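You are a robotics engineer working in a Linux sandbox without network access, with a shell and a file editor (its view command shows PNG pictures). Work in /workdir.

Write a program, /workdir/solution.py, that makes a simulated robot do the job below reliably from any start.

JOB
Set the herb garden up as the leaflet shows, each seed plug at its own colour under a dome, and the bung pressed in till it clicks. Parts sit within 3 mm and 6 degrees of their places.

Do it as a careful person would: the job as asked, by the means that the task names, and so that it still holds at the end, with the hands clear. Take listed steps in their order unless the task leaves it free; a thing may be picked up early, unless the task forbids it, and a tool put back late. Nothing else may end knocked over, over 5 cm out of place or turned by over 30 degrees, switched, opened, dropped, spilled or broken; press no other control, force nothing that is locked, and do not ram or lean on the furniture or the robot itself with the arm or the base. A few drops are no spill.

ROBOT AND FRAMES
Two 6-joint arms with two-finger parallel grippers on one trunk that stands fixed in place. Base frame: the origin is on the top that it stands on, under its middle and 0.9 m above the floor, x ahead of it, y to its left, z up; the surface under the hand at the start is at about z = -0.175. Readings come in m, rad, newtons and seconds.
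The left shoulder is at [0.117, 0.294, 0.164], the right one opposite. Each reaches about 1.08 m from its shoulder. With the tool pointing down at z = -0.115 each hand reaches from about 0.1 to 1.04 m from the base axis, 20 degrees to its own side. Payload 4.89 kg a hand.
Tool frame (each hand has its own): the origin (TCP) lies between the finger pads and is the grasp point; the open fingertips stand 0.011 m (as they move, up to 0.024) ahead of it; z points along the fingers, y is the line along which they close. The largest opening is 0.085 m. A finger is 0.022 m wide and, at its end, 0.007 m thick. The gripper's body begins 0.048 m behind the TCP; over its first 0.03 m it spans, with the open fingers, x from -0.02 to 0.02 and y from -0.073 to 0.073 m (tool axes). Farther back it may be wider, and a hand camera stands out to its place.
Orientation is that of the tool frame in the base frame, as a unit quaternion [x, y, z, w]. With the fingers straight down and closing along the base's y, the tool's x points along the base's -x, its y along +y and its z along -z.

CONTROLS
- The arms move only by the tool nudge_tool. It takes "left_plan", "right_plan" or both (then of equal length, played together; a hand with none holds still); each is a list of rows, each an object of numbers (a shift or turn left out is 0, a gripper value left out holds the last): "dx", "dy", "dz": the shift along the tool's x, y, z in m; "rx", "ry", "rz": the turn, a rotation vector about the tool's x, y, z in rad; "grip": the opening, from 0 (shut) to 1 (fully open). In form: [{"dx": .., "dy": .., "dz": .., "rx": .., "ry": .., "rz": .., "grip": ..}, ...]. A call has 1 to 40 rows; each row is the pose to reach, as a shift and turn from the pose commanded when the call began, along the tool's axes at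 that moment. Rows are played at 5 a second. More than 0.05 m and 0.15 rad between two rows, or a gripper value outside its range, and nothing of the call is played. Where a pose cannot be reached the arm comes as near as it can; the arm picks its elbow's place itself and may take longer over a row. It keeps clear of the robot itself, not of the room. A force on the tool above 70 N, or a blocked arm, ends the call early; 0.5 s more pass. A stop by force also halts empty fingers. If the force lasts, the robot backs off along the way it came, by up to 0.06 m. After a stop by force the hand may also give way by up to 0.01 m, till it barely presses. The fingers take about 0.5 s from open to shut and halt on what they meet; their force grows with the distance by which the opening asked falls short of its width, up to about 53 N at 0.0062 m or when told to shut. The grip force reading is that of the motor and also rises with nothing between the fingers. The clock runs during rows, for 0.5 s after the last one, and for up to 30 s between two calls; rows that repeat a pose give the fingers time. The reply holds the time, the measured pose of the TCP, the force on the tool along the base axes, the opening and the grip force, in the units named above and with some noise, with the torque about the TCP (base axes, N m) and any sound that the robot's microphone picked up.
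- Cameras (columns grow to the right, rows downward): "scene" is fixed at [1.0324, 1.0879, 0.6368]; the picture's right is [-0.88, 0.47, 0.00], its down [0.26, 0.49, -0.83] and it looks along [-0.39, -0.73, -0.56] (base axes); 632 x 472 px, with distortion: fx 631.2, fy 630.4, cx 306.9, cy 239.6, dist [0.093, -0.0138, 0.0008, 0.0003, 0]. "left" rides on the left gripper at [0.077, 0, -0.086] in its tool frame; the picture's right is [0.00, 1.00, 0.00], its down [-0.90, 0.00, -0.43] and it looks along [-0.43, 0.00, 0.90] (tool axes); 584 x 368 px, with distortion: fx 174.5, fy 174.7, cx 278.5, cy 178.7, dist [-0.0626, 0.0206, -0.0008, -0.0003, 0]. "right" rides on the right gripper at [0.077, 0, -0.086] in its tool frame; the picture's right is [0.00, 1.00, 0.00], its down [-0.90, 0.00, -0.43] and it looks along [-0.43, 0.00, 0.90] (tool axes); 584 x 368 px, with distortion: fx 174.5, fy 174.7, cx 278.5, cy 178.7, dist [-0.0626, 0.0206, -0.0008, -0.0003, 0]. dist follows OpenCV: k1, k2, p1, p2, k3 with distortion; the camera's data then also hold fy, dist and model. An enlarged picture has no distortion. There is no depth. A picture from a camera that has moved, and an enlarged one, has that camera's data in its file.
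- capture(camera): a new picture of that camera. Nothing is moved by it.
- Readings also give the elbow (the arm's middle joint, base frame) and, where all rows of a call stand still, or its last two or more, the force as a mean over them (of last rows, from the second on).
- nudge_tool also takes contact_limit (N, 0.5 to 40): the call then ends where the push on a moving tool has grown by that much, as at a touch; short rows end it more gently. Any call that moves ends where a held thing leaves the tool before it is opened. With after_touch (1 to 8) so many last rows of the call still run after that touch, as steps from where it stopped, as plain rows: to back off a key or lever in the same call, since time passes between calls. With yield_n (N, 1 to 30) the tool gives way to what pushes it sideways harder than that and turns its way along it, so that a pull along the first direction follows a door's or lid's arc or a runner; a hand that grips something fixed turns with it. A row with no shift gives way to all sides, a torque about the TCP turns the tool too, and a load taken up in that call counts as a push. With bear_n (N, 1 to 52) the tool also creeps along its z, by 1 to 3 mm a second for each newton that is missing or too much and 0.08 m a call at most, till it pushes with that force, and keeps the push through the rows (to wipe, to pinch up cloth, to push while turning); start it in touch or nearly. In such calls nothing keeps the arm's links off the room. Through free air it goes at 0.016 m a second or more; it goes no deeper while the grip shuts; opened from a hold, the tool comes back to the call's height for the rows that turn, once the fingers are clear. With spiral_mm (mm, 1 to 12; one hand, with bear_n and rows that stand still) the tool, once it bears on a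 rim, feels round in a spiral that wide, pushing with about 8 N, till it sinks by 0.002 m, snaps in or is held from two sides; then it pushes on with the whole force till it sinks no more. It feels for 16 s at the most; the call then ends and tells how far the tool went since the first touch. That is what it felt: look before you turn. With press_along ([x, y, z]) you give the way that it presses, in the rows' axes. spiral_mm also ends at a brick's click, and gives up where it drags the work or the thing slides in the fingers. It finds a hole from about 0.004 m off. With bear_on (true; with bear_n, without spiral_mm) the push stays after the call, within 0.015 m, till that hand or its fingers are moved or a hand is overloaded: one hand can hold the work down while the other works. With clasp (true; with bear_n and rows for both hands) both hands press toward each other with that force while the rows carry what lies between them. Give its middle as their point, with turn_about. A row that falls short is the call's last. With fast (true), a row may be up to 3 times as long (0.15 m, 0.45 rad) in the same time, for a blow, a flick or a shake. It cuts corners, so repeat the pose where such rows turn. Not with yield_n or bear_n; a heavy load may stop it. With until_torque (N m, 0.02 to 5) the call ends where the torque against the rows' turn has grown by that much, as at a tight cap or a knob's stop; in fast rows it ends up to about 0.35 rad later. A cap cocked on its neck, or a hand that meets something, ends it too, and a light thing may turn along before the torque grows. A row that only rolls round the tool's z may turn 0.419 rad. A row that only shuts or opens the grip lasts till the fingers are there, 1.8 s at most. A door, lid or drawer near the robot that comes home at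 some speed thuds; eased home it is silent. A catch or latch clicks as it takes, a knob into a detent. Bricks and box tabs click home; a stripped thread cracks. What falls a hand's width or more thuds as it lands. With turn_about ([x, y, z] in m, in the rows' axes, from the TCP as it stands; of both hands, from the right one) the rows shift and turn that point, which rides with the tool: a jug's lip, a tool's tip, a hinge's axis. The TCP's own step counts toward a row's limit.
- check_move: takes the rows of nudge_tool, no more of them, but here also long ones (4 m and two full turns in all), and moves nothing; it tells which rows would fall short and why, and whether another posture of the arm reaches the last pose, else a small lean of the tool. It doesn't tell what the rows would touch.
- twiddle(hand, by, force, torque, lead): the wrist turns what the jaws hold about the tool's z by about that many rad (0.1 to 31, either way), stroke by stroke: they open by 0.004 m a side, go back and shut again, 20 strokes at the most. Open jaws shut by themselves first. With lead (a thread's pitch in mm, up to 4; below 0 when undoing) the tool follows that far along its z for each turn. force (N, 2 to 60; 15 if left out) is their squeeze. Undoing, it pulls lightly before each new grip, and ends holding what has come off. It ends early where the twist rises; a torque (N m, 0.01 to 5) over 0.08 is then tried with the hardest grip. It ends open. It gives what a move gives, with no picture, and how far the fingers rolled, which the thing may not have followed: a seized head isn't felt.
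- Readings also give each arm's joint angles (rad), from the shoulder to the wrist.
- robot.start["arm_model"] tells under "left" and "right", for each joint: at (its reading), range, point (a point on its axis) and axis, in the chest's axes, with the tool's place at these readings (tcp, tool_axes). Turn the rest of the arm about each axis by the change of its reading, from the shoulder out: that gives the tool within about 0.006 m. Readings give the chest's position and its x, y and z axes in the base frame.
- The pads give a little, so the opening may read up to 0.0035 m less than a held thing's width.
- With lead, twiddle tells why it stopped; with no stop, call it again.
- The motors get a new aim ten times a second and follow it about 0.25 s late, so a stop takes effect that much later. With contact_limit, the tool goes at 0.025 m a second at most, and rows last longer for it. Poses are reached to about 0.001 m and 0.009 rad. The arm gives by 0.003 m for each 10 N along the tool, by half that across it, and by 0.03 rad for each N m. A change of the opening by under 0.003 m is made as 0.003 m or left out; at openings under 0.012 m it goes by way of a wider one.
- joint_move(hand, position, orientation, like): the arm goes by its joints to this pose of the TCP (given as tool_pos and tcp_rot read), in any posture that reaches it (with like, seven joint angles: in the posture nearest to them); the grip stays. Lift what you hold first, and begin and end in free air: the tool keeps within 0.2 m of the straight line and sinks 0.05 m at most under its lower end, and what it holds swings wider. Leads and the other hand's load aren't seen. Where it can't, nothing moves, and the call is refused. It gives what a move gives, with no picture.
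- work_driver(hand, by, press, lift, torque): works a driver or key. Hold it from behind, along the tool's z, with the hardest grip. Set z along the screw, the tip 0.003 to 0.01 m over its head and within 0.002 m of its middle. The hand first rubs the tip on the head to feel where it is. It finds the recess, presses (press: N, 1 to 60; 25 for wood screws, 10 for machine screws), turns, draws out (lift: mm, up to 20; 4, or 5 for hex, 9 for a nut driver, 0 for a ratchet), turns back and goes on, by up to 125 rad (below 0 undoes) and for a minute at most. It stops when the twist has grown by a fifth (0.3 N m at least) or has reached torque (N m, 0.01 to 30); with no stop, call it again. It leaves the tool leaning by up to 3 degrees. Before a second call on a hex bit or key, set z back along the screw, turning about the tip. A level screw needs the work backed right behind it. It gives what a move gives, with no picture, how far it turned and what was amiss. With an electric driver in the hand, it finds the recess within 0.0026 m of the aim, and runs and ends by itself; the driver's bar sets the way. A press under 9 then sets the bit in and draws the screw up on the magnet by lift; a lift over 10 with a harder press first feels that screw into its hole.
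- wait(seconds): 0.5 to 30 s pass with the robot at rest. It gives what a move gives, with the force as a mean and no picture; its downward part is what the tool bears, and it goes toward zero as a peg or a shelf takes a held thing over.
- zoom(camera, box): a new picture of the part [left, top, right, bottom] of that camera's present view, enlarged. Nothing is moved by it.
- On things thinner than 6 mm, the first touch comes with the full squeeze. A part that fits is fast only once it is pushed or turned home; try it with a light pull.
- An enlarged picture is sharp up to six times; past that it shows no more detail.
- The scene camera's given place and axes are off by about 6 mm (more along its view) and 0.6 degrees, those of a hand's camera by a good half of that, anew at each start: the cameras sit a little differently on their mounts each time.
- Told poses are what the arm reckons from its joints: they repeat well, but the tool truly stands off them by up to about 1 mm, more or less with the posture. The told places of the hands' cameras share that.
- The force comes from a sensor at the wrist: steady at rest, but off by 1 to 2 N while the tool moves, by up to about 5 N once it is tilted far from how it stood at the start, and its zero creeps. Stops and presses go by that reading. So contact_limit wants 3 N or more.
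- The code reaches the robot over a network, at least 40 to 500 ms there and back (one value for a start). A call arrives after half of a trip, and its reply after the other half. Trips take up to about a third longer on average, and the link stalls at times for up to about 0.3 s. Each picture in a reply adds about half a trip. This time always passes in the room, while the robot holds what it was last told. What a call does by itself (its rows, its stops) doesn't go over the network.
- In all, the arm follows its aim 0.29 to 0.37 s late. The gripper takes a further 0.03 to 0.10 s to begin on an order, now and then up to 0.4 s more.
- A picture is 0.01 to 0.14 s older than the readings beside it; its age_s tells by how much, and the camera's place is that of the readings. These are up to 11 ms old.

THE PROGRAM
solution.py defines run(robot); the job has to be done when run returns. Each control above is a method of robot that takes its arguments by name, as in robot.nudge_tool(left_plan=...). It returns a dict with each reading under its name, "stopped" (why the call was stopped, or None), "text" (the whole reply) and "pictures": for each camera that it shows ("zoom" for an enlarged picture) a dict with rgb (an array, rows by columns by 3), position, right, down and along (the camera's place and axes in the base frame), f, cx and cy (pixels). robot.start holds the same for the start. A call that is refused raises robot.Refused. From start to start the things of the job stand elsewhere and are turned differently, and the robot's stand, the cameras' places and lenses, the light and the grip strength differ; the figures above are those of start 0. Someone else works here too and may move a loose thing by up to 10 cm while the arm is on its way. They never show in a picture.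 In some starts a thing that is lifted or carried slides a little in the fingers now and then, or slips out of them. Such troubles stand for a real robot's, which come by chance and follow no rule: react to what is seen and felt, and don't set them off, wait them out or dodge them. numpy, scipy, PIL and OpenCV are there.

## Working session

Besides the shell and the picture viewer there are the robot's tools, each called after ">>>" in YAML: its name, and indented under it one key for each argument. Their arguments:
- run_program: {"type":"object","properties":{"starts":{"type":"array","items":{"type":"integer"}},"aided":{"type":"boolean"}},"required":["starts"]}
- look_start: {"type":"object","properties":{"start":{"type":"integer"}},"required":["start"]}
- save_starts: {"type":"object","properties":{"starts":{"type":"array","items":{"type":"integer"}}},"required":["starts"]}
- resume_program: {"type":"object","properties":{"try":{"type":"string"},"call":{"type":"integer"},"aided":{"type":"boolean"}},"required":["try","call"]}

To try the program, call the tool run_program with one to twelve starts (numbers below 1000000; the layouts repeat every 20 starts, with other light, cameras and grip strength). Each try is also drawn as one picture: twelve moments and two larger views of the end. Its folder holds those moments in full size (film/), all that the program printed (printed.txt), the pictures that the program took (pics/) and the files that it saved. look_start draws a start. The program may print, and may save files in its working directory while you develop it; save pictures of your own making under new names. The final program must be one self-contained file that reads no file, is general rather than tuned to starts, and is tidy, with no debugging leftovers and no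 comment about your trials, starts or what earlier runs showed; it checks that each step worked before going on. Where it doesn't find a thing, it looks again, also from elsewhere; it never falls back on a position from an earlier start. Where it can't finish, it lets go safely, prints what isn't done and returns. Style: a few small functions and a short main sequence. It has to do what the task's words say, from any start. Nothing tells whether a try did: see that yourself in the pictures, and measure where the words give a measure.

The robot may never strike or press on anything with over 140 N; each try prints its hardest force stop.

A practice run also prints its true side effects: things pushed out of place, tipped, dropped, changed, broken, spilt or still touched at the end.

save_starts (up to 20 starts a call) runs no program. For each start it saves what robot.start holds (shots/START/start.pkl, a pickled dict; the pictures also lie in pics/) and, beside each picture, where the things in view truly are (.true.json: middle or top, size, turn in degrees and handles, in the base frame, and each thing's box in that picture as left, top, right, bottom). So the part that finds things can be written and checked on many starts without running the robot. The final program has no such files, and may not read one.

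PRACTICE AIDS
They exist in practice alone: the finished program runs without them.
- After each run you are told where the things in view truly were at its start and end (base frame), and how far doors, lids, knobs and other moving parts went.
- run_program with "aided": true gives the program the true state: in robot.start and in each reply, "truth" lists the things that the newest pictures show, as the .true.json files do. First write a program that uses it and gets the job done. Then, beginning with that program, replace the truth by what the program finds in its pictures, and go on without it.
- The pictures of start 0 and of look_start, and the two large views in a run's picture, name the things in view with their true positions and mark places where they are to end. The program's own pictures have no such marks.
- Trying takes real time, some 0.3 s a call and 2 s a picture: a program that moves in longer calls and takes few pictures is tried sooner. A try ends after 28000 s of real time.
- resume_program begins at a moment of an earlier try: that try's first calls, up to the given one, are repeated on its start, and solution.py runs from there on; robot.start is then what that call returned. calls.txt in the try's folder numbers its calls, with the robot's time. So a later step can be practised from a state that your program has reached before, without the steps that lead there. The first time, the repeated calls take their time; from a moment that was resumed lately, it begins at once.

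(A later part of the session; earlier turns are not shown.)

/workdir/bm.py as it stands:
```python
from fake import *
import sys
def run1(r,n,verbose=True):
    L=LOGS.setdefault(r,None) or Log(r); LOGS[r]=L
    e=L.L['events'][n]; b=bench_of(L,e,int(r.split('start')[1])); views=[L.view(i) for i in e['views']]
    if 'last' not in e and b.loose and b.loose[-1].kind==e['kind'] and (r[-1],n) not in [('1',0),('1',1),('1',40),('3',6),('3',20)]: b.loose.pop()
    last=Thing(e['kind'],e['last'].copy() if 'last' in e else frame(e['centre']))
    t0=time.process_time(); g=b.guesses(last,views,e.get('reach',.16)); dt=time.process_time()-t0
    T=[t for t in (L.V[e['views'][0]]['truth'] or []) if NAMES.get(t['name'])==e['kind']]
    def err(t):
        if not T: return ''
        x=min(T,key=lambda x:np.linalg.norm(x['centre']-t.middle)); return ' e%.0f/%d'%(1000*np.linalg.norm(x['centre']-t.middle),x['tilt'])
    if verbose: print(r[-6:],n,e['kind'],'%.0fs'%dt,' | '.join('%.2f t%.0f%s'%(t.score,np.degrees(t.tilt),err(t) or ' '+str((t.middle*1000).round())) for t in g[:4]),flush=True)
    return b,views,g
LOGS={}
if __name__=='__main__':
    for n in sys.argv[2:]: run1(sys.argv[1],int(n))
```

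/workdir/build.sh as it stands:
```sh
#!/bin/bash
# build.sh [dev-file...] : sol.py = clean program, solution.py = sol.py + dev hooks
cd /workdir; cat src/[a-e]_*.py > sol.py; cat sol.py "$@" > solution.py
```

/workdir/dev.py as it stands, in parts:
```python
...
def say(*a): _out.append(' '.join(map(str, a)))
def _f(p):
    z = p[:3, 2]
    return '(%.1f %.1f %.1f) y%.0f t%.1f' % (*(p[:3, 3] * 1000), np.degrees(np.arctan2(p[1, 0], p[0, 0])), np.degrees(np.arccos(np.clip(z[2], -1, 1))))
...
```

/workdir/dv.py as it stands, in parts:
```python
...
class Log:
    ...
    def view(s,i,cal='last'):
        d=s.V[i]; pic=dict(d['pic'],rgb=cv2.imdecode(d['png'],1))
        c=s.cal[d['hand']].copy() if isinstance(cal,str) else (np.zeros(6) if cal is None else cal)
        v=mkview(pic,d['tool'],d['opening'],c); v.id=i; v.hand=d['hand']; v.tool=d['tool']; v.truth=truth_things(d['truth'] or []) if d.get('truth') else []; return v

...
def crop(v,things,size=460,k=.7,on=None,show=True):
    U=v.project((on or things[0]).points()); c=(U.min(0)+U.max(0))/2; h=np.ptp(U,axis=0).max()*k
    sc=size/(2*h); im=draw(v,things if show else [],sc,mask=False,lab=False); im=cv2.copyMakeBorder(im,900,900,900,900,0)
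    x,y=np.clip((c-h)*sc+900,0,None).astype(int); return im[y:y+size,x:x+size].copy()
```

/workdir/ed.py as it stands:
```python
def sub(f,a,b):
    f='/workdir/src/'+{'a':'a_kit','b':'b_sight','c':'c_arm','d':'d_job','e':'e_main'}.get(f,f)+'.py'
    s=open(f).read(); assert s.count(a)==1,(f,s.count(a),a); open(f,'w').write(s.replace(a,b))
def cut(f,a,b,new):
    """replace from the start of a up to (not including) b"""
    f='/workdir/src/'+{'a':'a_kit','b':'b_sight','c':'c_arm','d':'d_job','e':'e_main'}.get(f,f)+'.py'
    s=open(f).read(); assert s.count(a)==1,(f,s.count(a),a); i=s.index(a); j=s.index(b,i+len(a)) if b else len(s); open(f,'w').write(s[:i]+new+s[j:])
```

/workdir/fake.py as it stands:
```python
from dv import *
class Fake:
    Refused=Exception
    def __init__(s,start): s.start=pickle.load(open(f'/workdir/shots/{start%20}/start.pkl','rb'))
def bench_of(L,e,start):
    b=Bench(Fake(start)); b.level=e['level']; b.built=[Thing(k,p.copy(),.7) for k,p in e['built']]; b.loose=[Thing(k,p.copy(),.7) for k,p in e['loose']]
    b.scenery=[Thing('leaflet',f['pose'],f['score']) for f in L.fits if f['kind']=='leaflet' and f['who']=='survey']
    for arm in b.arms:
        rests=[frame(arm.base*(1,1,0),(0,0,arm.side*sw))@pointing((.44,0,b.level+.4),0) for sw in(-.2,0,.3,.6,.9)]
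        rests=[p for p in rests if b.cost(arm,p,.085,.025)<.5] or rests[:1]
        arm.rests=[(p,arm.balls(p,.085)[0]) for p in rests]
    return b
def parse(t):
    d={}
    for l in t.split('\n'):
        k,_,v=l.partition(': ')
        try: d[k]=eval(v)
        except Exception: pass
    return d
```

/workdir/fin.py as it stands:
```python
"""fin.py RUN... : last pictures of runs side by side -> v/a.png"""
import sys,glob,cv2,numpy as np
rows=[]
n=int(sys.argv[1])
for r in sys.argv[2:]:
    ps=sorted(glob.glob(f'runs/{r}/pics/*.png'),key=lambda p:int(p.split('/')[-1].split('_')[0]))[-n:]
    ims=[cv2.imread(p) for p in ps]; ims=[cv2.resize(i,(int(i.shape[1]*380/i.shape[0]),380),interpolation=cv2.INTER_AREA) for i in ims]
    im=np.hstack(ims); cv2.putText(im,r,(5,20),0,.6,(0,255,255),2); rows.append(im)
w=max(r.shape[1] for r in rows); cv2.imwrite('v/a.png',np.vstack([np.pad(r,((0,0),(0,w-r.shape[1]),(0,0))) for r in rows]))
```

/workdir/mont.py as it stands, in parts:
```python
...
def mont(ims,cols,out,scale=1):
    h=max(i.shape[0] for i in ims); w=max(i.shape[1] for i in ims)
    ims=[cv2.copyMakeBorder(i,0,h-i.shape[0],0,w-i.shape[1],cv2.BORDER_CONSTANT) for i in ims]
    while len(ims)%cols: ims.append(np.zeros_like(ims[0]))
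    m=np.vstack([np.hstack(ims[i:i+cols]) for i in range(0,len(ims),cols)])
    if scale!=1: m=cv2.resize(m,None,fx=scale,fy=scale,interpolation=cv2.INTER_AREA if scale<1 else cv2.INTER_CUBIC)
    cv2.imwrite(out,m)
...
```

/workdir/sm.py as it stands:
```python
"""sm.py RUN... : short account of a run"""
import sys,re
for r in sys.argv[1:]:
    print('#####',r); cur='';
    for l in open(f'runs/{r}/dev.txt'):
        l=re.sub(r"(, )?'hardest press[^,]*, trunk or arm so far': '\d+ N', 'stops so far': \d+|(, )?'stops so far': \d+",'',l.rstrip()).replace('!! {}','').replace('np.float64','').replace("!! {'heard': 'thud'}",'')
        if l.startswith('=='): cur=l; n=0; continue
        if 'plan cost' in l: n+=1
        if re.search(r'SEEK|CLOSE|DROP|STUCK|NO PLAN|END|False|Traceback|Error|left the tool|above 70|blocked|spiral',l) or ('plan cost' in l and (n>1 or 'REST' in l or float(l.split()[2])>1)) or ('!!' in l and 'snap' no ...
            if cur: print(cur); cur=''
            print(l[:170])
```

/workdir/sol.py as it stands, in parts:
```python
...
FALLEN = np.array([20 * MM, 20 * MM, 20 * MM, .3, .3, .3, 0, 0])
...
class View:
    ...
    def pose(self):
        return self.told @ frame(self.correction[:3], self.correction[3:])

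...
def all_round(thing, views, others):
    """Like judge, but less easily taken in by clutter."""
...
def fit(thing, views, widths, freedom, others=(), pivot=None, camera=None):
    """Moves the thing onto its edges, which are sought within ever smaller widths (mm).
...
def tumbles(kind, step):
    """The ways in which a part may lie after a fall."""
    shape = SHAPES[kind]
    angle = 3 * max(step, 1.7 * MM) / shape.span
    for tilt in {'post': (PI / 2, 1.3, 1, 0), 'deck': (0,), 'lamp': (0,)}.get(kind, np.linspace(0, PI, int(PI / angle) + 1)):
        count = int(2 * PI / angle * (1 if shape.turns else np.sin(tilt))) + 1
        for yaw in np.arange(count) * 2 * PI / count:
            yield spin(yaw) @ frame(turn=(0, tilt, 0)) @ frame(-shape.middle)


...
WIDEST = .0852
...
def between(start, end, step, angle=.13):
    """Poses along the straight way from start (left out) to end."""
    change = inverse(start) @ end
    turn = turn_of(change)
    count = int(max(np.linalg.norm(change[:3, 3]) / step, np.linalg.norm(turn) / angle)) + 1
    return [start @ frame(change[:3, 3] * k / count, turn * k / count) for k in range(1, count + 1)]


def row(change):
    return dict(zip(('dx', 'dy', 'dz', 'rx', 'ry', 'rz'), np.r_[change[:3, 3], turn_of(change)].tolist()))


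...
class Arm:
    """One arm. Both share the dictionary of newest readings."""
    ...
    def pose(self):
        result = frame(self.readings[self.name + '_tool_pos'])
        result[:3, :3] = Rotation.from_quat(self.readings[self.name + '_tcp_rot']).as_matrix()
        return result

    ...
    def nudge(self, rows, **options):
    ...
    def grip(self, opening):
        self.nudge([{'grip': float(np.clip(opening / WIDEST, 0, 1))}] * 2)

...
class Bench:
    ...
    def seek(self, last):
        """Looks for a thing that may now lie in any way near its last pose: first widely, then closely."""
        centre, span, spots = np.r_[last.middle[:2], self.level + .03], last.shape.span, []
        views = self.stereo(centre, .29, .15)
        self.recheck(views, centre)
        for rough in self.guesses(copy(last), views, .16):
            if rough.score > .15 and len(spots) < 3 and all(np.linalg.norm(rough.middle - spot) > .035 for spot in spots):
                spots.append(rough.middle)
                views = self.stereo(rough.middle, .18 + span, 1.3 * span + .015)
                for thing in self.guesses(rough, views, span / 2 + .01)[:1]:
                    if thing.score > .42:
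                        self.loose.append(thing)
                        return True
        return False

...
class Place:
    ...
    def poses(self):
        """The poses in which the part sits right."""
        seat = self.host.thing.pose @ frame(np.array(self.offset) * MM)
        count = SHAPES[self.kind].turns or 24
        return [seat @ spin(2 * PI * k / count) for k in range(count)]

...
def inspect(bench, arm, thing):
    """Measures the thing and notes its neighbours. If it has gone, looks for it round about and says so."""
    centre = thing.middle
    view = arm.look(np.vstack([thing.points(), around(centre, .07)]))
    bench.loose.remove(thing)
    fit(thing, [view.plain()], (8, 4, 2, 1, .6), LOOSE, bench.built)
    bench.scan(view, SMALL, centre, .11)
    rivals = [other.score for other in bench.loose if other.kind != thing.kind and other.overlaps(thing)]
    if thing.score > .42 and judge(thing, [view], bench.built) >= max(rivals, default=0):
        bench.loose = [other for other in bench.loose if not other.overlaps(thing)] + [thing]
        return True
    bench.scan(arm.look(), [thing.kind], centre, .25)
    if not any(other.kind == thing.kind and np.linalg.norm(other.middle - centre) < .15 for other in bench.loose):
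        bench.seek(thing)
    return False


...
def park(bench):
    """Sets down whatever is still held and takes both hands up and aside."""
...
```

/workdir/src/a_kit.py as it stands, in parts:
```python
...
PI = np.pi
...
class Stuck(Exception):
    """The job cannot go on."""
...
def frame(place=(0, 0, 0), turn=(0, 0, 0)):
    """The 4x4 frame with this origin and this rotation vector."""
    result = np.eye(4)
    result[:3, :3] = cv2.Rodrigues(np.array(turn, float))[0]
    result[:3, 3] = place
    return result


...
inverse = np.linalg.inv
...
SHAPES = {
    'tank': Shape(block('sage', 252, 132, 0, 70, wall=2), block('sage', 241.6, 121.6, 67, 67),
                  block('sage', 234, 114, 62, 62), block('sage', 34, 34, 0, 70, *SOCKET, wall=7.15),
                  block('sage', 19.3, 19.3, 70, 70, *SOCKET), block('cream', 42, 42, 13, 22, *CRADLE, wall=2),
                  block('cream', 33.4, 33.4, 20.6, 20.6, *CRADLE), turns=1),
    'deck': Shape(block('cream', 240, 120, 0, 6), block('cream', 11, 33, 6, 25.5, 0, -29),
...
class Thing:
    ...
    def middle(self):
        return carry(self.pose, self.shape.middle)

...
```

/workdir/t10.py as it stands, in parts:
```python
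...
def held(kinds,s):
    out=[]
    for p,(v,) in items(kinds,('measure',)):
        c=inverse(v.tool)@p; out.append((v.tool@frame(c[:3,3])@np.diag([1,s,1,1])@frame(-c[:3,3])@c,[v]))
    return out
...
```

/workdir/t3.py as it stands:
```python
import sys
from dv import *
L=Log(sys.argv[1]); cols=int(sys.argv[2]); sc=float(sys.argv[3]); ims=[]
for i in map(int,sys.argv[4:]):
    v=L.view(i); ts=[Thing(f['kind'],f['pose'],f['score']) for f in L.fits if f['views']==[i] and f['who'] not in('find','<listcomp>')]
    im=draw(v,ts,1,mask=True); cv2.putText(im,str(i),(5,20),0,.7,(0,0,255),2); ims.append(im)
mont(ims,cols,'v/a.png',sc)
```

View /workdir/v/a.png

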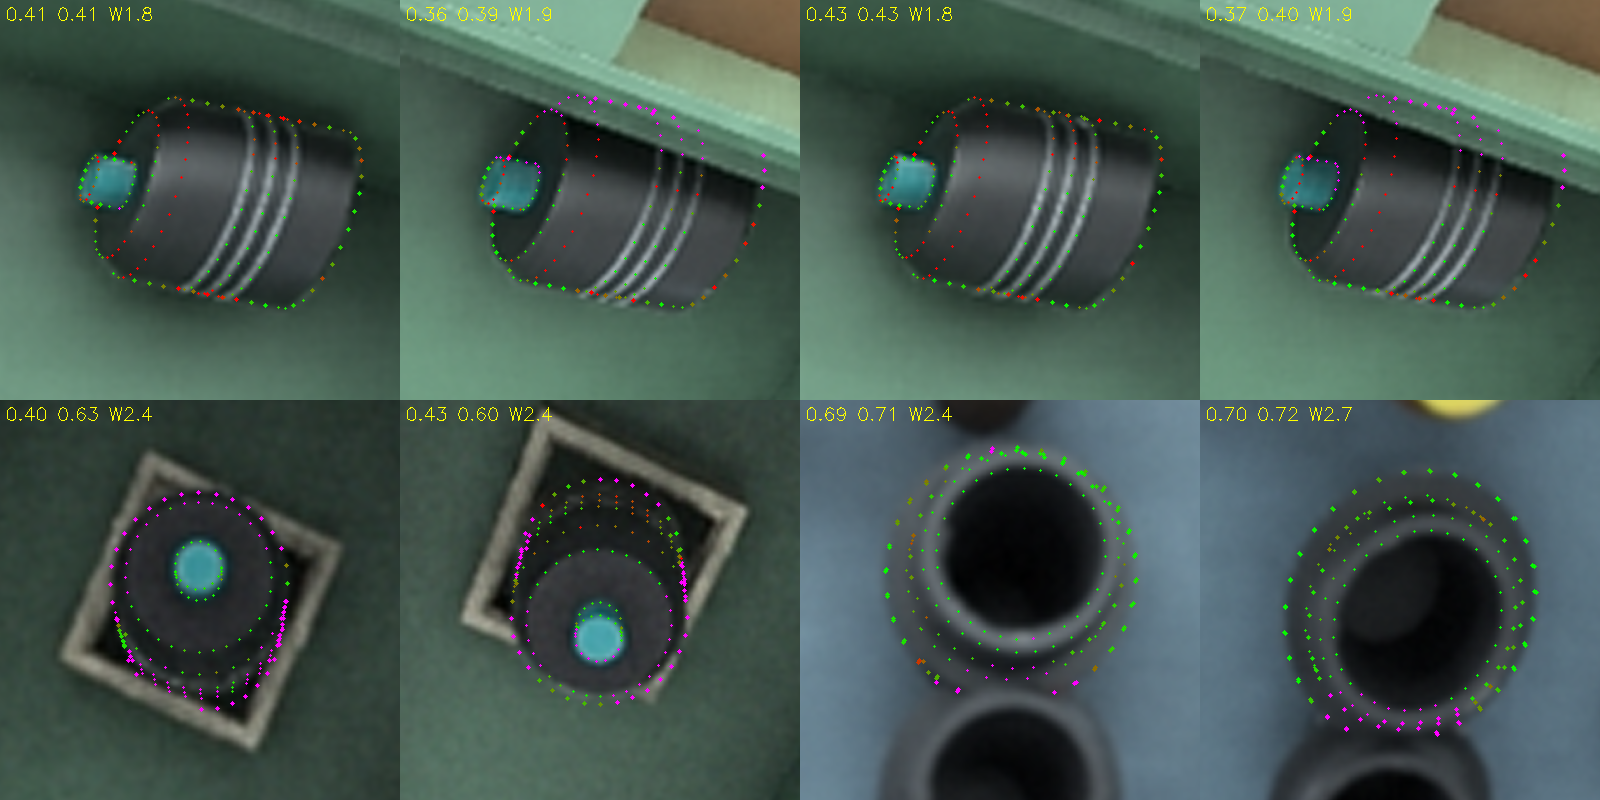

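```bash
cd /workdir && python - <<'E'
from ed import *
sub('b',"""    for tilt in {'post': (PI / 2, 1.3, 1, 0), 'deck': (0,), 'lamp': (0,)}.get(kind, np.linspace(0, PI, int(PI / angle) + 1)):
""","""    tilts = {'post': (PI / 2, 1.3, 1, 0), 'deck': (0,), 'lamp': (0,), 'pump': np.linspace(0, PI / 2, 7)}
    for tilt in tilts.get(kind, np.linspace(0, PI, int(PI / angle) + 1)):
""")
sub('d',"if thing.score > .42:","if thing.score > .38:")
sub('e',"if thing.score > .42 and judge","if thing.score > (.42 if thing.tilt < .3 else .3) and judge")
E
cat > inject.py <<'E'

# ================================================================ practice only: let parts fall on purpose to exercise the recovery
DROP = dict(rng=None, armed=0, chance=CHANCE, until=1e9)
_follow = Arm.follow
def _follow2(self, poses, opening=None, **options):
    if self.readings['t'] > DROP['until'] and not self.held and _sys._getframe(1).f_code.co_name == 'travel':
        DROP['until'] = 1e9; raise Stuck('time cap')
    if self.held and DROP['armed'] and _sys._getframe(1).f_code.co_name == 'travel' and _sys._getframe(2).f_code.co_name == 'seat':
        DROP['armed'] -= 1
        k = int(DROP['rng'].integers(3, max(len(poses) - 2, 4)))
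        if DROP['rng'].random() < LOW: k = min(int(DROP['rng'].integers(2, 5)), len(poses) - 1)
        first = max(k - 12, 0)
        if first: _follow(self, poses[:first])
        held, self.held = self.held, None
        part = between(self.pose, poses[first], .045, .145) + poses[first + 1:k + 1]
        rows = [row(inverse(self.pose) @ p) for p in part]
        rows[-2]['grip'] = min((self.grasp.width + .006) / WIDEST, 1)
        self.nudge(rows)
        self.held = held
        say('  DROP', held.kind, 'row', k, 'of', len(poses), _f(self.pose @ self.hold))
        self.grip(self.grasp.shut)
        return False
    return _follow(self, poses, opening, **options)
Arm.follow = _follow2
_assemble = assemble
def assemble(bench, place):
    if DROP['rng'] is None: DROP['rng'] = np.random.default_rng(int(abs(bench.built[0].pose[:2, 3]).sum() * 1e7))
    t = bench.arms[0].readings['t']
    if place.host.thing is None or t > CAP: return
    c = DROP['chance'].get(place.kind, DROP['chance']['*'])
    DROP['armed'] = int(c) + (DROP['rng'].random() < c % 1); DROP['until'] = t + EACH
    try:
        _assemble(bench, place)
    except Stuck as e:
        say('  STUCK', e)
        if place.kind == 'deck': raise
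        DROP['until'] = 1e9; DROP['armed'] = 0
        park0(bench)
    DROP['until'] = 1e9
park0 = [c.cell_contents for c in park.__closure__ if callable(c.cell_contents) and c.cell_contents.__name__ == 'park'][0]
_steps = steps
def steps(bench):
    seen = Counter()
    for place in _steps(bench):
        seen[place.kind] += 1
        if seen[place.kind] <= ONLY.get(place.kind, 0): yield place
E
cat > ch.py <<'E'

CHANCE={'*':0,'pump':1,'deck':1,'bung':0,'post':1,'lamp':1}; ONLY=dict(pump=1,deck=1,post=1,lamp=1); CAP=1100; EACH=300; LOW=.5
E
./build.sh dev.py ch.py inject.py && python -c "import solution" && python b2.py 016_start1 0 1
```

```text
1 0 pump true t90: 0.39 t88 j0.33 True 7s: 0.41 t27 e6 j0.37 | 0.40 t3 e7 j0.32 | 0.40 t5 e4 j0.31 | 0.39 t30 e7 j0.37
1 1 pump true t90: 0.40 t89 j0.33 True 7s: 0.41 t25 e7 j0.38 | 0.41 t25 e7 j0.38 | 0.40 t89 e1 j0.33 | 0.40 t89 e1 j0.33
```

>>> run_program:
  starts: [1,5]
  aided: true

```text
start 1: the program ran to its end; ended at 532 s after 212 calls; force stops 0; side effects: none; picture: runs/017_start1/film.png
truly, at the start (base frame, m): herb garden tank middle [0.553, -0.049, -0.14], turned 73.0 degrees; little water pump middle [0.615, -0.258, -0.149], turned 94.0 degrees; planting deck middle [0.42, -0.371, -0.158], turned 94.0 degrees; black net cup middle [0.404, 0.159, -0.15], turned 90.0 degrees; basil seed plug middle [0.478, 0.287, -0.144], turned 90.0 degrees; clear sprouting dome middle [0.404, 0.351, -0.154], turned 90.0 degrees; black net cup middle [0.404, 0.287, -0.15], turned 90.0 degrees; chive seed plug middle [0.604, 0.26, -0.144], turned 124.0 degrees; clear sprouting dome middle [0.478, 0.159, -0.154], turned 90.0 degrees; black net cup middle [0.478, 0.223, -0.15], turned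 90.0 degrees; dill seed plug middle [0.404, 0.223, -0.144], turned 90.0 degrees; clear sprouting dome middle [0.552, 0.287, -0.154], turned 90.0 degrees; black net cup middle [0.478, 0.351, -0.15], turned 90.0 degrees; mint seed plug middle [0.552, 0.223, -0.144], turned 90.0 degrees; clear sprouting dome middle [0.626, 0.159, -0.154], turned 90.0 degrees; black net cup middle [0.552, 0.159, -0.15], turned 90.0 degrees
truly, at the end (base frame, m): herb garden tank middle [0.553, -0.049, -0.14], turned 73.0 degrees; little water pump middle [0.552, -0.111, -0.141], turned 154.0 degrees; planting deck middle [0.57, -0.054, -0.1], turned 73.0 degrees; black net cup middle [0.404, 0.159, -0.15], turned 90.0 degrees; basil seed plug middle [0.478, 0.287, -0.144], turned 90.0 degrees; clear sprouting dome middle [0.404, 0.351, -0.154], turned 90.0 degrees; black net cup middle [0.404, 0.287, -0.15], turned 90.0 degrees; chive seed plug middle [0.604, 0.26, -0.144], turned 124.0 degrees; clear sprouting dome middle [0.478, 0.159, -0.154], turned 90.0 degrees; black net cup middle [0.478, 0.223, -0.15], turned 90.0 degrees; dill seed plug middle [0.404, 0.223, -0.144], turned 90.0 degrees; clear sprouting dome middle [0.552, 0.287, -0.154], turned 90.0 degrees; black net cup middle [0.478, 0.351, -0.15], turned 90.0 degrees; mint seed plug middle [0.552, 0.223, -0.144], turned 90.0 degrees; clear sprouting dome middle [0.626, 0.159, -0.154], turned 90.0 degrees; black net cup middle [0.552, 0.159, -0.15], turned 90.0 degrees
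real 581 s cpu 124 s

start 5: the program ran to its end; ended at 991 s after 378 calls; force stops 0; side effects: none; picture: runs/017_start5/film.png
truly, at the start (base frame, m): herb garden tank middle [0.588, -0.048, -0.14], turned -10.0 degrees; little water pump middle [0.618, -0.21, -0.149], turned 93.0 degrees; planting deck middle [0.421, -0.32, -0.158], turned 93.0 degrees; black net cup middle [0.404, 0.209, -0.15], turned 90.0 degrees; basil seed plug middle [0.478, 0.337, -0.144], turned 90.0 degrees; clear sprouting dome middle [0.404, 0.401, -0.154], turned 90.0 degrees; black net cup middle [0.404, 0.337, -0.15], turned 90.0 degrees; chive seed plug middle [0.846, 0.254, -0.148], turned 43.0 degrees; clear sprouting dome middle [0.478, 0.209, -0.154], turned 90.0 degrees; black net cup middle [0.478, 0.273, -0.15], turned 90.0 degrees; dill seed plug middle [0.404, 0.273, -0.144], turned 90.0 degrees; clear sprouting dome middle [0.552, 0.337, -0.154], turned 90.0 degrees; black net cup middle [0.478, 0.401, -0.15], turned 90.0 degrees; mint seed plug middle [0.601, 0.285, -0.144], turned -51.0 degrees; clear sprouting dome middle [0.626, 0.209, -0.154], turned 90.0 degrees; black net cup middle [0.552, 0.209, -0.15], turned 90.0 degrees
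truly, at the end (base frame, m): herb garden tank middle [0.588, -0.048, -0.14], turned -10.0 degrees; little water pump middle [0.744, -0.251, -0.159], turned -128.0 degrees; planting deck middle [0.585, -0.065, -0.1], turned -10.0 degrees; black net cup middle [0.404, 0.209, -0.15], turned 90.0 degrees; basil seed plug middle [0.478, 0.337, -0.144], turned 90.0 degrees; clear sprouting dome middle [0.404, 0.401, -0.154], turned 90.0 degrees; black net cup middle [0.404, 0.337, -0.15], turned 90.0 degrees; chive seed plug middle [0.846, 0.254, -0.148], turned 43.0 degrees; clear sprouting dome middle [0.478, 0.209, -0.154], turned 90.0 degrees; black net cup middle [0.478, 0.273, -0.15], turned 90.0 degrees; dill seed plug middle [0.404, 0.273, -0.144], turned 90.0 degrees; clear sprouting dome middle [0.552, 0.337, -0.154], turned 90.0 degrees; black net cup middle [0.478, 0.401, -0.15], turned 90.0 degrees; mint seed plug middle [0.601, 0.285, -0.144], turned -51.0 degrees; clear sprouting dome middle [0.626, 0.209, -0.154], turned 90.0 degrees; black net cup middle [0.552, 0.209, -0.15], turned 90.0 degrees
real 1094 s cpu 164 s
```

```bash
cd /workdir && python sm.py 017_start1 017_start5; python fin.py 1 017_start1 017_start5
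```

```text
##### 017_start1
== pump (-60, 0, 12) cpu 66 call 45
  DROP pump row 2 of 18 (615.7 -257.4 -97.3) y-0 t0.2
  SEEK 0 pump [16, 17] [616.2 -256.7 -149.7] t1 0.74 | [616.3 -256.9 -149.7] t0 0.74
    CLOSE 1 pump [18, 19] [616.7 -257.2 -149.2] t0 0.77 | [616.7 -257.2 -149.2] t0 0.77
  plan cost 0.07 right (616.8 -257.4 -170.7) y0 t0.5 tool [616.7 -257.1 -128.4] y-45 l-0 of 1
  sits pump True in tank (-59.8 0.3 12.0) y-0 t0.0
== deck (0, 0, 62) cpu 83 call 85
  DROP deck row 4 of 28 (420.3 -369.8 -42.6) y93 t0.4
  SEEK 2 deck [25, 26] [422.6 -369.5 -158.6] t0 0.87 | [422.6 -369.5 -158.5] t0 0.87
    CLOSE 3 deck [27, 28] [422.8 -369.6 -158.9] t0 0.86 | [422.8 -369.6 -158.9] t0 0.86
  plan cost 0.02 right (422.8 -369.6 -171.6) y93 t0.1 tool [451.7 -367.9 -138.0] y3 l-0 of 1
  sits deck True in tank (0.0 -0.0 62.0) y0 t0.0
== post (0, 83, 45) cpu 97 call 126
  DROP post row 4 of 18 (553.6 -262.5 -71.7) y3 t0.2
  SEEK 4 post [34, 35] [480.4 -229.6 -155.4] t81 0.70 | [478.2 -228.9 -159.7] t96 0.47
    CLOSE 5 post [36, 37] [480.8 -231.0 -155.5] t81 0.77 | [480.8 -230.9 -155.7] t81 0.76
  plan cost 0.66 right (447.9 -167.1 -167.1) y-87 t80.8 tool [504.2 -276.6 -137.1] y-63 l46 of 1
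  #161 t422 right bear_n=10 spiral_mm=3 [479.8 -25.2 -1.7] F [-1.0 0.4 1.2] open 16.0 36.2 it sank and bears again, or is held from two sides !! {'the right tool went sin
  sits post True in tank (-0.1 82.1 45.0) y1 t0.0
== lamp (0, 0, 125) cpu 112 call 165
  SEEK 6 lamp [41, 42] [607.5 -327.2 -149.9] t1 0.14 | [637.4 -317.9 -160.2] t3 0.04
  DROP lamp row 3 of 26 (505.6 -398.3 -58.5) y93 t0.5
  SEEK 7 lamp [44, 45] [544.6 -397.9 -158.8] t1 0.76 | [544.9 -397.9 -158.0] t1 0.76
    CLOSE 8 lamp [46, 47] [544.8 -398.0 -158.8] t1 0.76 | [544.7 -398.0 -158.8] t1 0.75
  plan cost 0.02 right (502.7 -400.4 -172.3) y93 t0.6 tool [502.4 -400.3 -143.7] y3 l-1 of 1
  sits lamp True in tank (0.9 80.0 170.0) y0 t0.2
END t 532 tank (569.9 -53.8 -174.7) y73 t0.0
##### 017_start5
== pump (-60, 0, 12) cpu 66 call 46
  DROP pump row 17 of 21 (525.9 -54.3 -103.4) y65 t0.2
  SEEK 0 pump [16, 17] [523.5 -77.9 -138.2] t30 0.39 | [521.5 -79.9 -140.4] t6 0.39
    CLOSE 1 pump [18, 19] [522.0 -81.5 -139.1] t55 0.40 | [522.1 -81.5 -139.1] t55 0.40
  plan cost 1.25 right (519.1 -98.9 -151.3) y75 t55.2 tool [521.6 -84.3 -124.7] y-100 l-0 of 1 REST [709.7 -237.0 -147.7] y-45 l55
  SEEK 2 pump [21, 22] [701.8 -227.9 -143.5] t3 0.57 | [702.6 -228.6 -140.9] t24 0.52
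    CLOSE 3 pump [23, 24] [700.9 -227.4 -141.8] t1 0.57 | [702.1 -228.6 -142.3] t7 0.51
  plan cost 0.07 right (701.0 -227.8 -163.3) y132 t1.0 tool [700.9 -227.0 -120.9] y12 l0 of 1
  #104 t308 right bear_n=10 spiral_mm=3 [524.2 -54.2 -109.8] F [1.7 -3.0 9.1] open 32.0 20.4  !! {'the right tool went since the first touch': [-0.002, -0.0003, -0.0003]}
  eased pump False off [-2.1 -0.4 8.5]
  #121 t363 right bear_n=10 spiral_mm=3 [526.4 -56.7 -110.0] F [3.3 3.0 6.1] open 32.0 20.7  !! {'the right tool went since the first touch': [0.0009, -0.0022, -0.0004]}
  eased pump False off [0.9 -2.2 7.8]
  #138 t419 right bear_n=10 spiral_mm=3 [528.7 -56.6 -110.5] F [0.2 2.3 6.7] open 32.0 20.1  !! {'the right tool went since the first touch': [0.0035, -0.0018, -0.0005]}
  eased pump False off [4.1 -2.0 5.5]
  SEEK 4 pump [31, 32] [704.9 -227.0 -142.7] t2 0.58 | [705.9 -227.0 -142.2] t8 0.50
  STUCK time cap
== deck (0, 0, 62) cpu 110 call 156
  DROP deck row 2 of 28 (420.6 -319.2 -95.3) y93 t0.2
  SEEK 5 deck [36, 37] [420.8 -319.0 -158.4] t0 0.86 | [420.8 -319.0 -158.4] t0 0.86
    CLOSE 6 deck [38, 39] [420.9 -318.8 -158.0] t0 0.85 | [420.9 -318.8 -158.0] t0 0.85
  plan cost 0.04 right (420.8 -318.7 -170.7) y93 t0.3 tool [449.9 -317.6 -137.2] y3 l0 of 1
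  sits deck True in tank (0.0 0.0 62.0) y0 t0.0
== post (0, 83, 45) cpu 122 call 196
  DROP post row 3 of 19 (555.8 -212.1 -76.2) y3 t0.3
  SEEK 7 post [45, 46] [555.8 -212.5 -98.4] t0 0.67 | [565.4 -211.7 -99.3] t4 0.39
    CLOSE 8 post [47, 48] [555.7 -212.2 -98.3] t0 0.69 | [555.2 -212.2 -97.2] t0 0.68
  plan cost 0.07 right (555.1 -212.1 -171.0) y2 t0.5 tool [556.1 -212.3 -46.6] y2 l0 of 1
  sits post True in tank (-0.3 83.1 45.0) y0 t0.0
== lamp (0, 0, 125) cpu 133 call 233
  DROP lamp row 18 of 28 (597.8 -98.9 13.8) y19 t0.4
  SEEK 9 lamp [53, 54] [699.3 -279.9 -154.9] t8 0.46 | [702.6 -281.8 -158.2] t9 0.41
    CLOSE 10 lamp [55, 56] [698.7 -279.7 -149.6] t6 0.66 | [699.8 -279.6 -152.1] t5 0.61
  plan cost 0.09 right (731.8 -303.6 -166.5) y-126 t5.6 tool [733.6 -305.8 -138.1] y-36 l5 of 1
  eased lamp False off [0.2 0.5 29.7]
  eased lamp False off [0.6 -0.2 29.8]
  eased lamp False off [0.6 0.4 30.0]
  SEEK 11 lamp [63, 64] [699.9 -278.0 -148.3] t5 0.69 | [699.8 -277.2 -151.4] t6 0.59
    CLOSE 12 lamp [65, 66] [699.5 -277.4 -146.5] t2 0.67 | [699.9 -277.4 -150.4] t6 0.58
  plan cost 0.06 right (733.3 -302.3 -160.6) y-126 t1.6 tool [733.8 -302.9 -132.0] y-36 l1 of 1
  eased lamp False off [0.3 0.6 32.0]
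  eased lamp False off [0.2 0.0 31.1]
  SEEK 13 lamp [73, 74] [699.8 -277.5 -149.5] t5 0.68 | [699.8 -277.5 -146.4] t2 0.67
    CLOSE 14 lamp [75, 76] [700.2 -277.3 -146.6] t2 0.66 | [699.3 -276.4 -149.4] t3 0.62
  plan cost 0.07 right (733.7 -302.2 -161.3) y-127 t2.3 tool [734.6 -302.9 -132.8] y-37 l2 of 1
  STUCK time cap
END t 991 tank (584.7 -65.2 -175.1) y-10 t0.0
```

View /workdir/v/a.png

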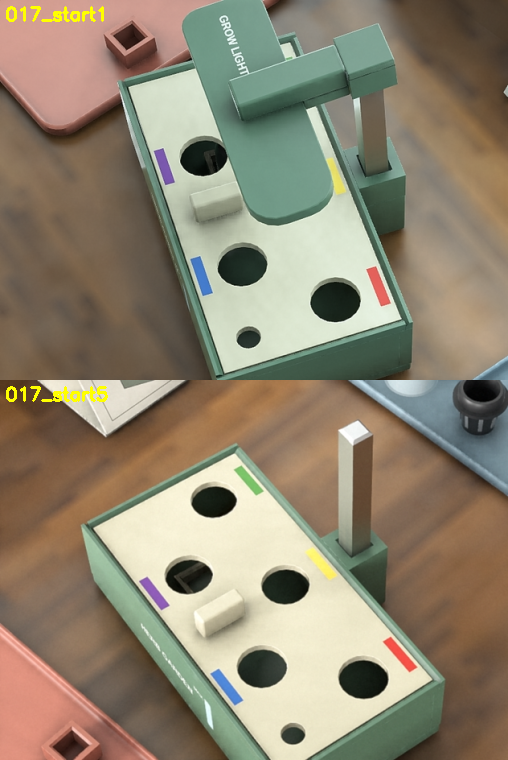

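```bash
cd /workdir && sed -n '/== pump/,/== deck/p' runs/017_start5/dev.txt | cut -c1-200 | grep -v loose | head -70; python t3.py 017_start5 4 0.62 18 19 20 23 24 25 26 31 55 56 57 58
```

```text
== pump (-60, 0, 12) cpu 66 call 46
  plan cost 0.28 right (617.3 -210.6 -172.8) y0 t0.0 tool [617.3 -210.6 -130.5] y-45 l0 of 1 
  fit inspect pump [15] (618.0 -210.4 -173.1) y0 t0.0 s0.74 moved [0.7 0.2 -0.3] [0.0 0.0 0.0] 
  #54 t163 right contact_limit=4 [617.4 -210.9 -130.1] F [0.2 0.3 0.3] open 40.8 0.2  
  #55 t165 right  [617.3 -210.9 -130.0] F [0.5 0.3 0.7] open 32.0 19.5  
  #57 t170 right  [525.8 -54.2 -60.3] F [0.2 0.3 0.2] open 38.0 0.0  !! {'heard': 'thud'}
  DROP pump row 17 of 21 (525.9 -54.3 -103.4) y65 t0.2
  #58 t172 right  [525.8 -54.4 -60.3] F [0.2 0.4 0.4] open 26.8 0.0  
  SEEK 0 pump [16, 17] [523.5 -77.9 -138.2] t30 0.39 | [521.5 -79.9 -140.4] t6 0.39
    CLOSE 1 pump [18, 19] [522.0 -81.5 -139.1] t55 0.40 | [522.1 -81.5 -139.1] t55 0.40
  plan cost 1.25 right (519.1 -98.9 -151.3) y75 t55.2 tool [521.6 -84.3 -124.7] y-100 l-0 of 1 REST [709.7 -237.0 -147.7] y-45 l55
  #68 t210 right  [537.7 -112.3 -50.6] F [-0.3 0.5 -0.4] open 40.8 0.1  
  fit inspect pump [20] (518.9 -99.2 -151.3) y74 t55.2 s0.44 moved [-0.1 -0.3 0.1] [1.2 0.1 -0.8] 
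  #74 t220 right contact_limit=4 [521.9 -84.8 -125.1] F [0.1 0.4 -0.3] open 40.8 0.0  
  #75 t221 right  [521.8 -84.8 -125.0] F [-0.1 0.5 0.2] open 31.7 17.9  
  #78 t231 right contact_limit=4 [709.3 -236.6 -137.9] F [2.5 0.0 0.1] open 31.7 18.4 touch 
  #79 t233 right  [709.3 -236.6 -138.0] F [2.1 -0.2 -0.7] open 40.8 0.1  
  fit recheck bung [21, 22] (740.5 -350.0 -176.5) y0 t0.0 s0.71 moved [1.1 -0.3 -0.2] [0.0 0.0 0.0] 
  SEEK 2 pump [21, 22] [701.8 -227.9 -143.5] t3 0.57 | [702.6 -228.6 -140.9] t24 0.52
    CLOSE 3 pump [23, 24] [700.9 -227.4 -141.8] t1 0.57 | [702.1 -228.6 -142.3] t7 0.51
  plan cost 0.07 right (701.0 -227.8 -163.3) y132 t1.0 tool [700.9 -227.0 -120.9] y12 l0 of 1 
  fit inspect pump [25] (702.4 -228.8 -164.3) y132 t1.0 s0.52 moved [1.4 -1.1 -1.1] [-0.0 0.0 0.0] 
  #96 t277 right contact_limit=4 [702.2 -227.6 -121.6] F [-0.4 0.6 0.4] open 40.8 0.1  
  #97 t279 right  [702.2 -227.6 -121.4] F [-0.1 0.7 0.8] open 32.0 21.0  
  fit measure pump [26] (526.1 -54.2 -131.1) y140 t1.7 s0.39 moved [0.6 0.4 -1.8] [-1.5 0.8 0.0] 
  #100 t286 right contact_limit=8 [526.1 -54.1 -103.7] F [-0.6 0.7 -0.2] open 32.0 20.8  
  #103 t290 right contact_limit=5 [526.1 -54.2 -109.3] F [-0.2 0.9 1.0] open 32.0 20.9 touch 
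  #104 t308 right bear_n=10 spiral_mm=3 [524.2 -54.2 -109.8] F [1.7 -3.0 9.1] open 32.0 20.4  !! {'the right tool went since the first touch': [-0.002, -0.0003, -0.0003]}
  eased pump False off [-2.1 -0.4 8.5]
  #107 t315 right  [491.0 -332.7 222.8] F [0.1 1.0 -0.9] open 32.0 20.7  
  fit regard tank [27] (585.0 -64.4 -175.1) y-10 t0.0 s0.75 moved [-0.0 0.1 0.0] [0.0 0.0 0.0] 
  fit regard tank [27] (585.0 -64.4 -175.1) y-10 t0.0 s0.75 moved [0.0 -0.0 0.0] [0.0 0.0 -0.0] 
  fit measure pump [28] (527.0 -54.6 -128.3) y140 t0.8 s0.37 moved [1.7 0.5 -0.5] [-0.8 0.5 0.0] 
  #116 t340 right contact_limit=8 [526.3 -53.9 -103.8] F [-0.1 -0.2 -0.2] open 32.0 20.7  
  #120 t346 right contact_limit=5 [525.3 -54.6 -109.6] F [0.2 0.1 1.1] open 32.0 20.5 touch 
  #121 t363 right bear_n=10 spiral_mm=3 [526.4 -56.7 -110.0] F [3.3 3.0 6.1] open 32.0 20.7  !! {'the right tool went since the first touch': [0.0009, -0.0022, -0.0004]}
  eased pump False off [0.9 -2.2 7.8]
  #124 t371 right  [491.5 -332.2 222.8] F [0.0 0.4 -0.5] open 32.0 20.3  
  fit regard tank [29] (584.8 -64.3 -175.1) y-10 t0.0 s0.74 moved [0.1 0.2 0.0] [0.0 0.0 0.1] 
  fit regard tank [29] (584.8 -64.3 -175.1) y-10 t0.0 s0.74 moved [-0.0 0.0 0.0] [0.0 0.0 -0.0] 
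  fit measure pump [30] (527.6 -53.7 -130.2) y140 t1.6 s0.39 moved [2.0 0.8 -1.8] [-1.7 0.8 -0.0] 
  #133 t395 right contact_limit=8 [524.2 -54.8 -102.1] F [-0.4 -0.4 -0.3] open 32.0 20.6  
  #137 t402 right contact_limit=5 [525.0 -55.0 -110.0] F [0.4 0.0 1.2] open 32.0 20.7 touch 
  #138 t419 right bear_n=10 spiral_mm=3 [528.7 -56.6 -110.5] F [0.2 2.3 6.7] open 32.0 20.1  !! {'the right tool went since the first touch': [0.0035, -0.0018, -0.0005]}
  eased pump False off [4.1 -2.0 5.5]
  #141 t429 right contact_limit=4 [702.8 -226.9 -122.4] F [-0.1 -0.1 0.5] open 32.0 20.1 touch 
  #142 t430 right  [702.8 -226.9 -122.5] F [0.1 0.2 0.1] open 40.8 0.0  
  fit recheck bung [31, 32] (740.2 -349.6 -175.7) y0 t0.0 s0.78 moved [-0.3 0.4 0.8] [0.0 0.0 0.0] 
  SEEK 4 pump [31, 32] [704.9 -227.0 -142.7] t2 0.58 | [705.9 -227.0 -142.2] t8 0.50
  STUCK time cap
  fit regard tank [34] (584.9 -64.2 -175.1) y-10 t0.0 s0.74 moved [0.2 0.2 0.0] [0.0 0.0 0.1] 
  fit regard tank [34] (585.0 -64.2 -175.1) y-10 t0.0 s0.74 moved [0.0 0.0 0.0] [0.0 0.0 -0.0] 
== deck (0, 0, 62) cpu 110 call 156
```

View /workdir/v/a.png

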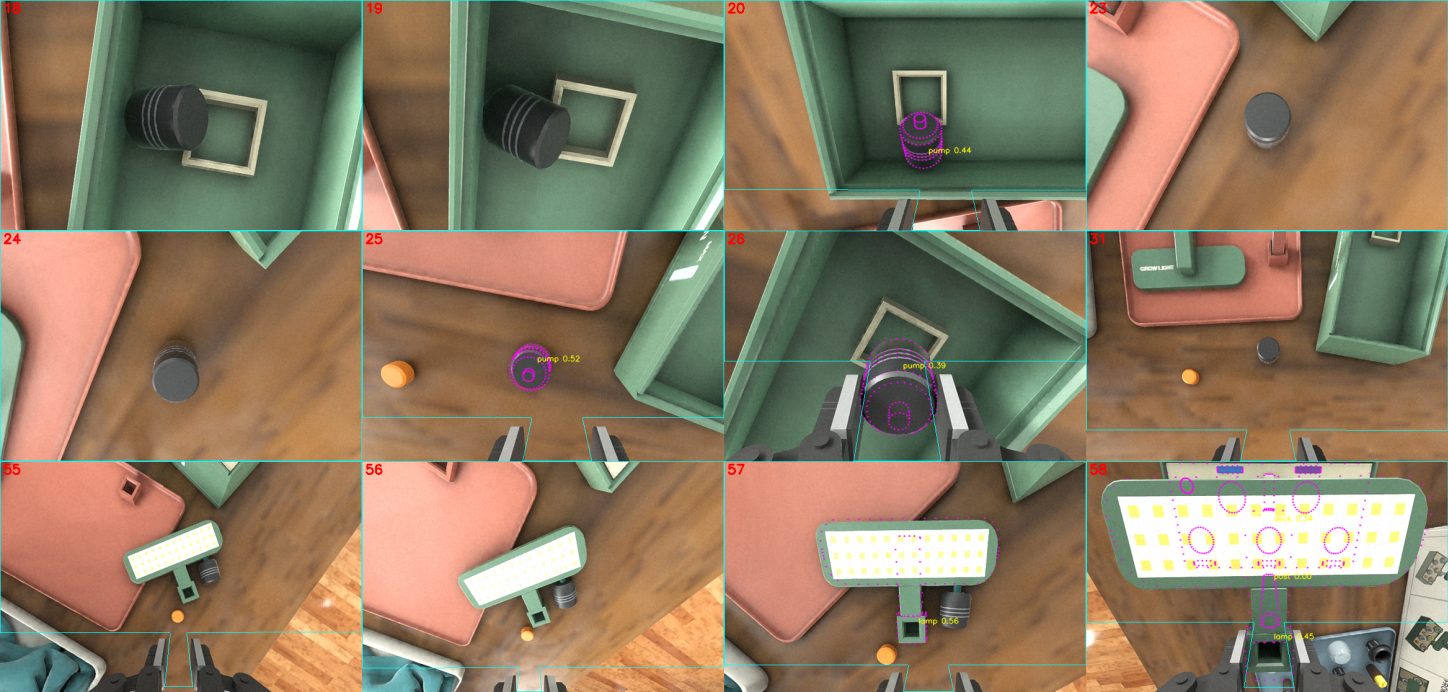

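```bash
cd /workdir && for r in runs/*/; do f=$r/dev.txt; [ -f $f ] || continue; echo -n "$(basename $r): "; awk '/^==/{printf "%s ", substr($2,1,4)} /left the tool/{printf "<SLIP> "} END{print ""}' $f | cut -c1-220; done; grep -h "left the tool" runs/*/dev.txt | cut -c1-220
```

```text
009_start1: pump deck 
009_start2: pump deck 
009_start4: pump <SLIP> 
010_start3: pump deck cup cup cup cup cup gree yell red purp blue dome 
010_start4: pump deck 
010_start5: pump deck cup cup cup cup cup gree yell red purp blue dome 
011_start0: deck cup cup yell blue dome dome bung 
011_start4: deck cup cup yell blue dome dome bung 
012_start0: deck cup blue dome bung post 
012_start4: deck cup blue dome bung post 
013_start2: deck <SLIP> 
013_start7: deck bung post lamp 
014_start2: deck <SLIP> bung post lamp 
014_start7: deck bung post lamp 
015_start0: pump deck cup cup cup cup cup gree yell red purp blue dome dome dome dome dome bung post lamp 
015_start2: pump deck cup cup cup cup cup gree yell red purp blue dome dome dome dome dome bung post lamp 
016_start1: pump deck cup cup <SLIP> cup cup cup gree yell red dome dome dome bung post 
016_start3: pump deck <SLIP> cup cup cup cup cup gree yell red purp blue dome dome dome dome dome bung post <SLIP> lamp 
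017_start1: pump deck post lamp 
017_start5: pump deck post lamp 
  #47 t165 right  [646.1 103.2 -30.4] F [0.6 -0.4 -0.2] open 27.1 0.0 the held thing left the tool 
  #53 t159 right  [451.5 -284.5 -8.7] F [-0.3 0.1 -0.1] open 4.8 0.0 the held thing left the tool 
  #51 t156 right  [451.5 -284.4 -44.2] F [-0.3 0.0 0.0] open 5.3 0.0 the held thing left the tool 
  #1192 t4051 left  [544.4 -57.5 -20.6] F [-0.1 -1.3 0.7] open 39.5 6.6 the held thing left the tool 
  #91 t266 right  [452.8 -237.4 -35.9] F [-0.3 -1.2 -1.1] open 5.3 0.0 the held thing left the tool 
  #1053 t3193 right  [565.8 -140.4 66.0] F [0.9 -1.3 -1.1] open 7.6 0.0 the held thing left the tool !! {'hardest press of base, trunk or arm so far': '79 N', 'stops so far': 2}
```

```bash
cd /workdir && cat > t13.py <<'E'
from bm import *
L=Log('017_start5'); ims=[]
def best_true(L,idx,kind):
    vs=[L.view(i) for i in idx]; x=[t for t in L.V[idx[0]]['truth'] if NAMES.get(t['name'])==kind][0]
    b=max((Thing(kind,frame(x['centre'],(0,0,y))@frame(turn=(0,np.radians(x['tilt']),0))@frame(-SHAPES[kind].middle)) for y in np.arange(0,6.28,.1)),key=lambda t:all_round(t,vs,[]))
    fit(b,vs,(3,1.5,1,.6),FALLEN); print(idx,x['tilt'],np.round(x['centre'],4),b.middle.round(4),np.degrees(b.tilt).round(),round(b.score,2),round(all_round(b,vs,[]),2)); return b,vs
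items=[]
for r,idx in (('017_start5',(18,19)),('017_start5',(23,24)),('017_start1',(18,19))):
    b,vs=best_true(Log(r),idx,'pump'); items.append((b.pose,vs))
    for v in vs: ims+=[crop(v,[b],390,.65,show=False),crop(v,[b],390,.65)]
mont(ims,4,'v/a.png',1)
E
python t13.py
```

```text
(18, 19) 123 [ 0.521 -0.09  -0.144] [ 0.5207 -0.0903 -0.1455] 125.0 0.65 0.62
(23, 24) 180 [ 0.701 -0.228 -0.153] [ 0.7009 -0.2275 -0.1525] 178.0 0.68 0.69
(18, 19) 0 [ 0.616 -0.257 -0.149] [ 0.6165 -0.2569 -0.1495] 1.0 0.74 0.78
```

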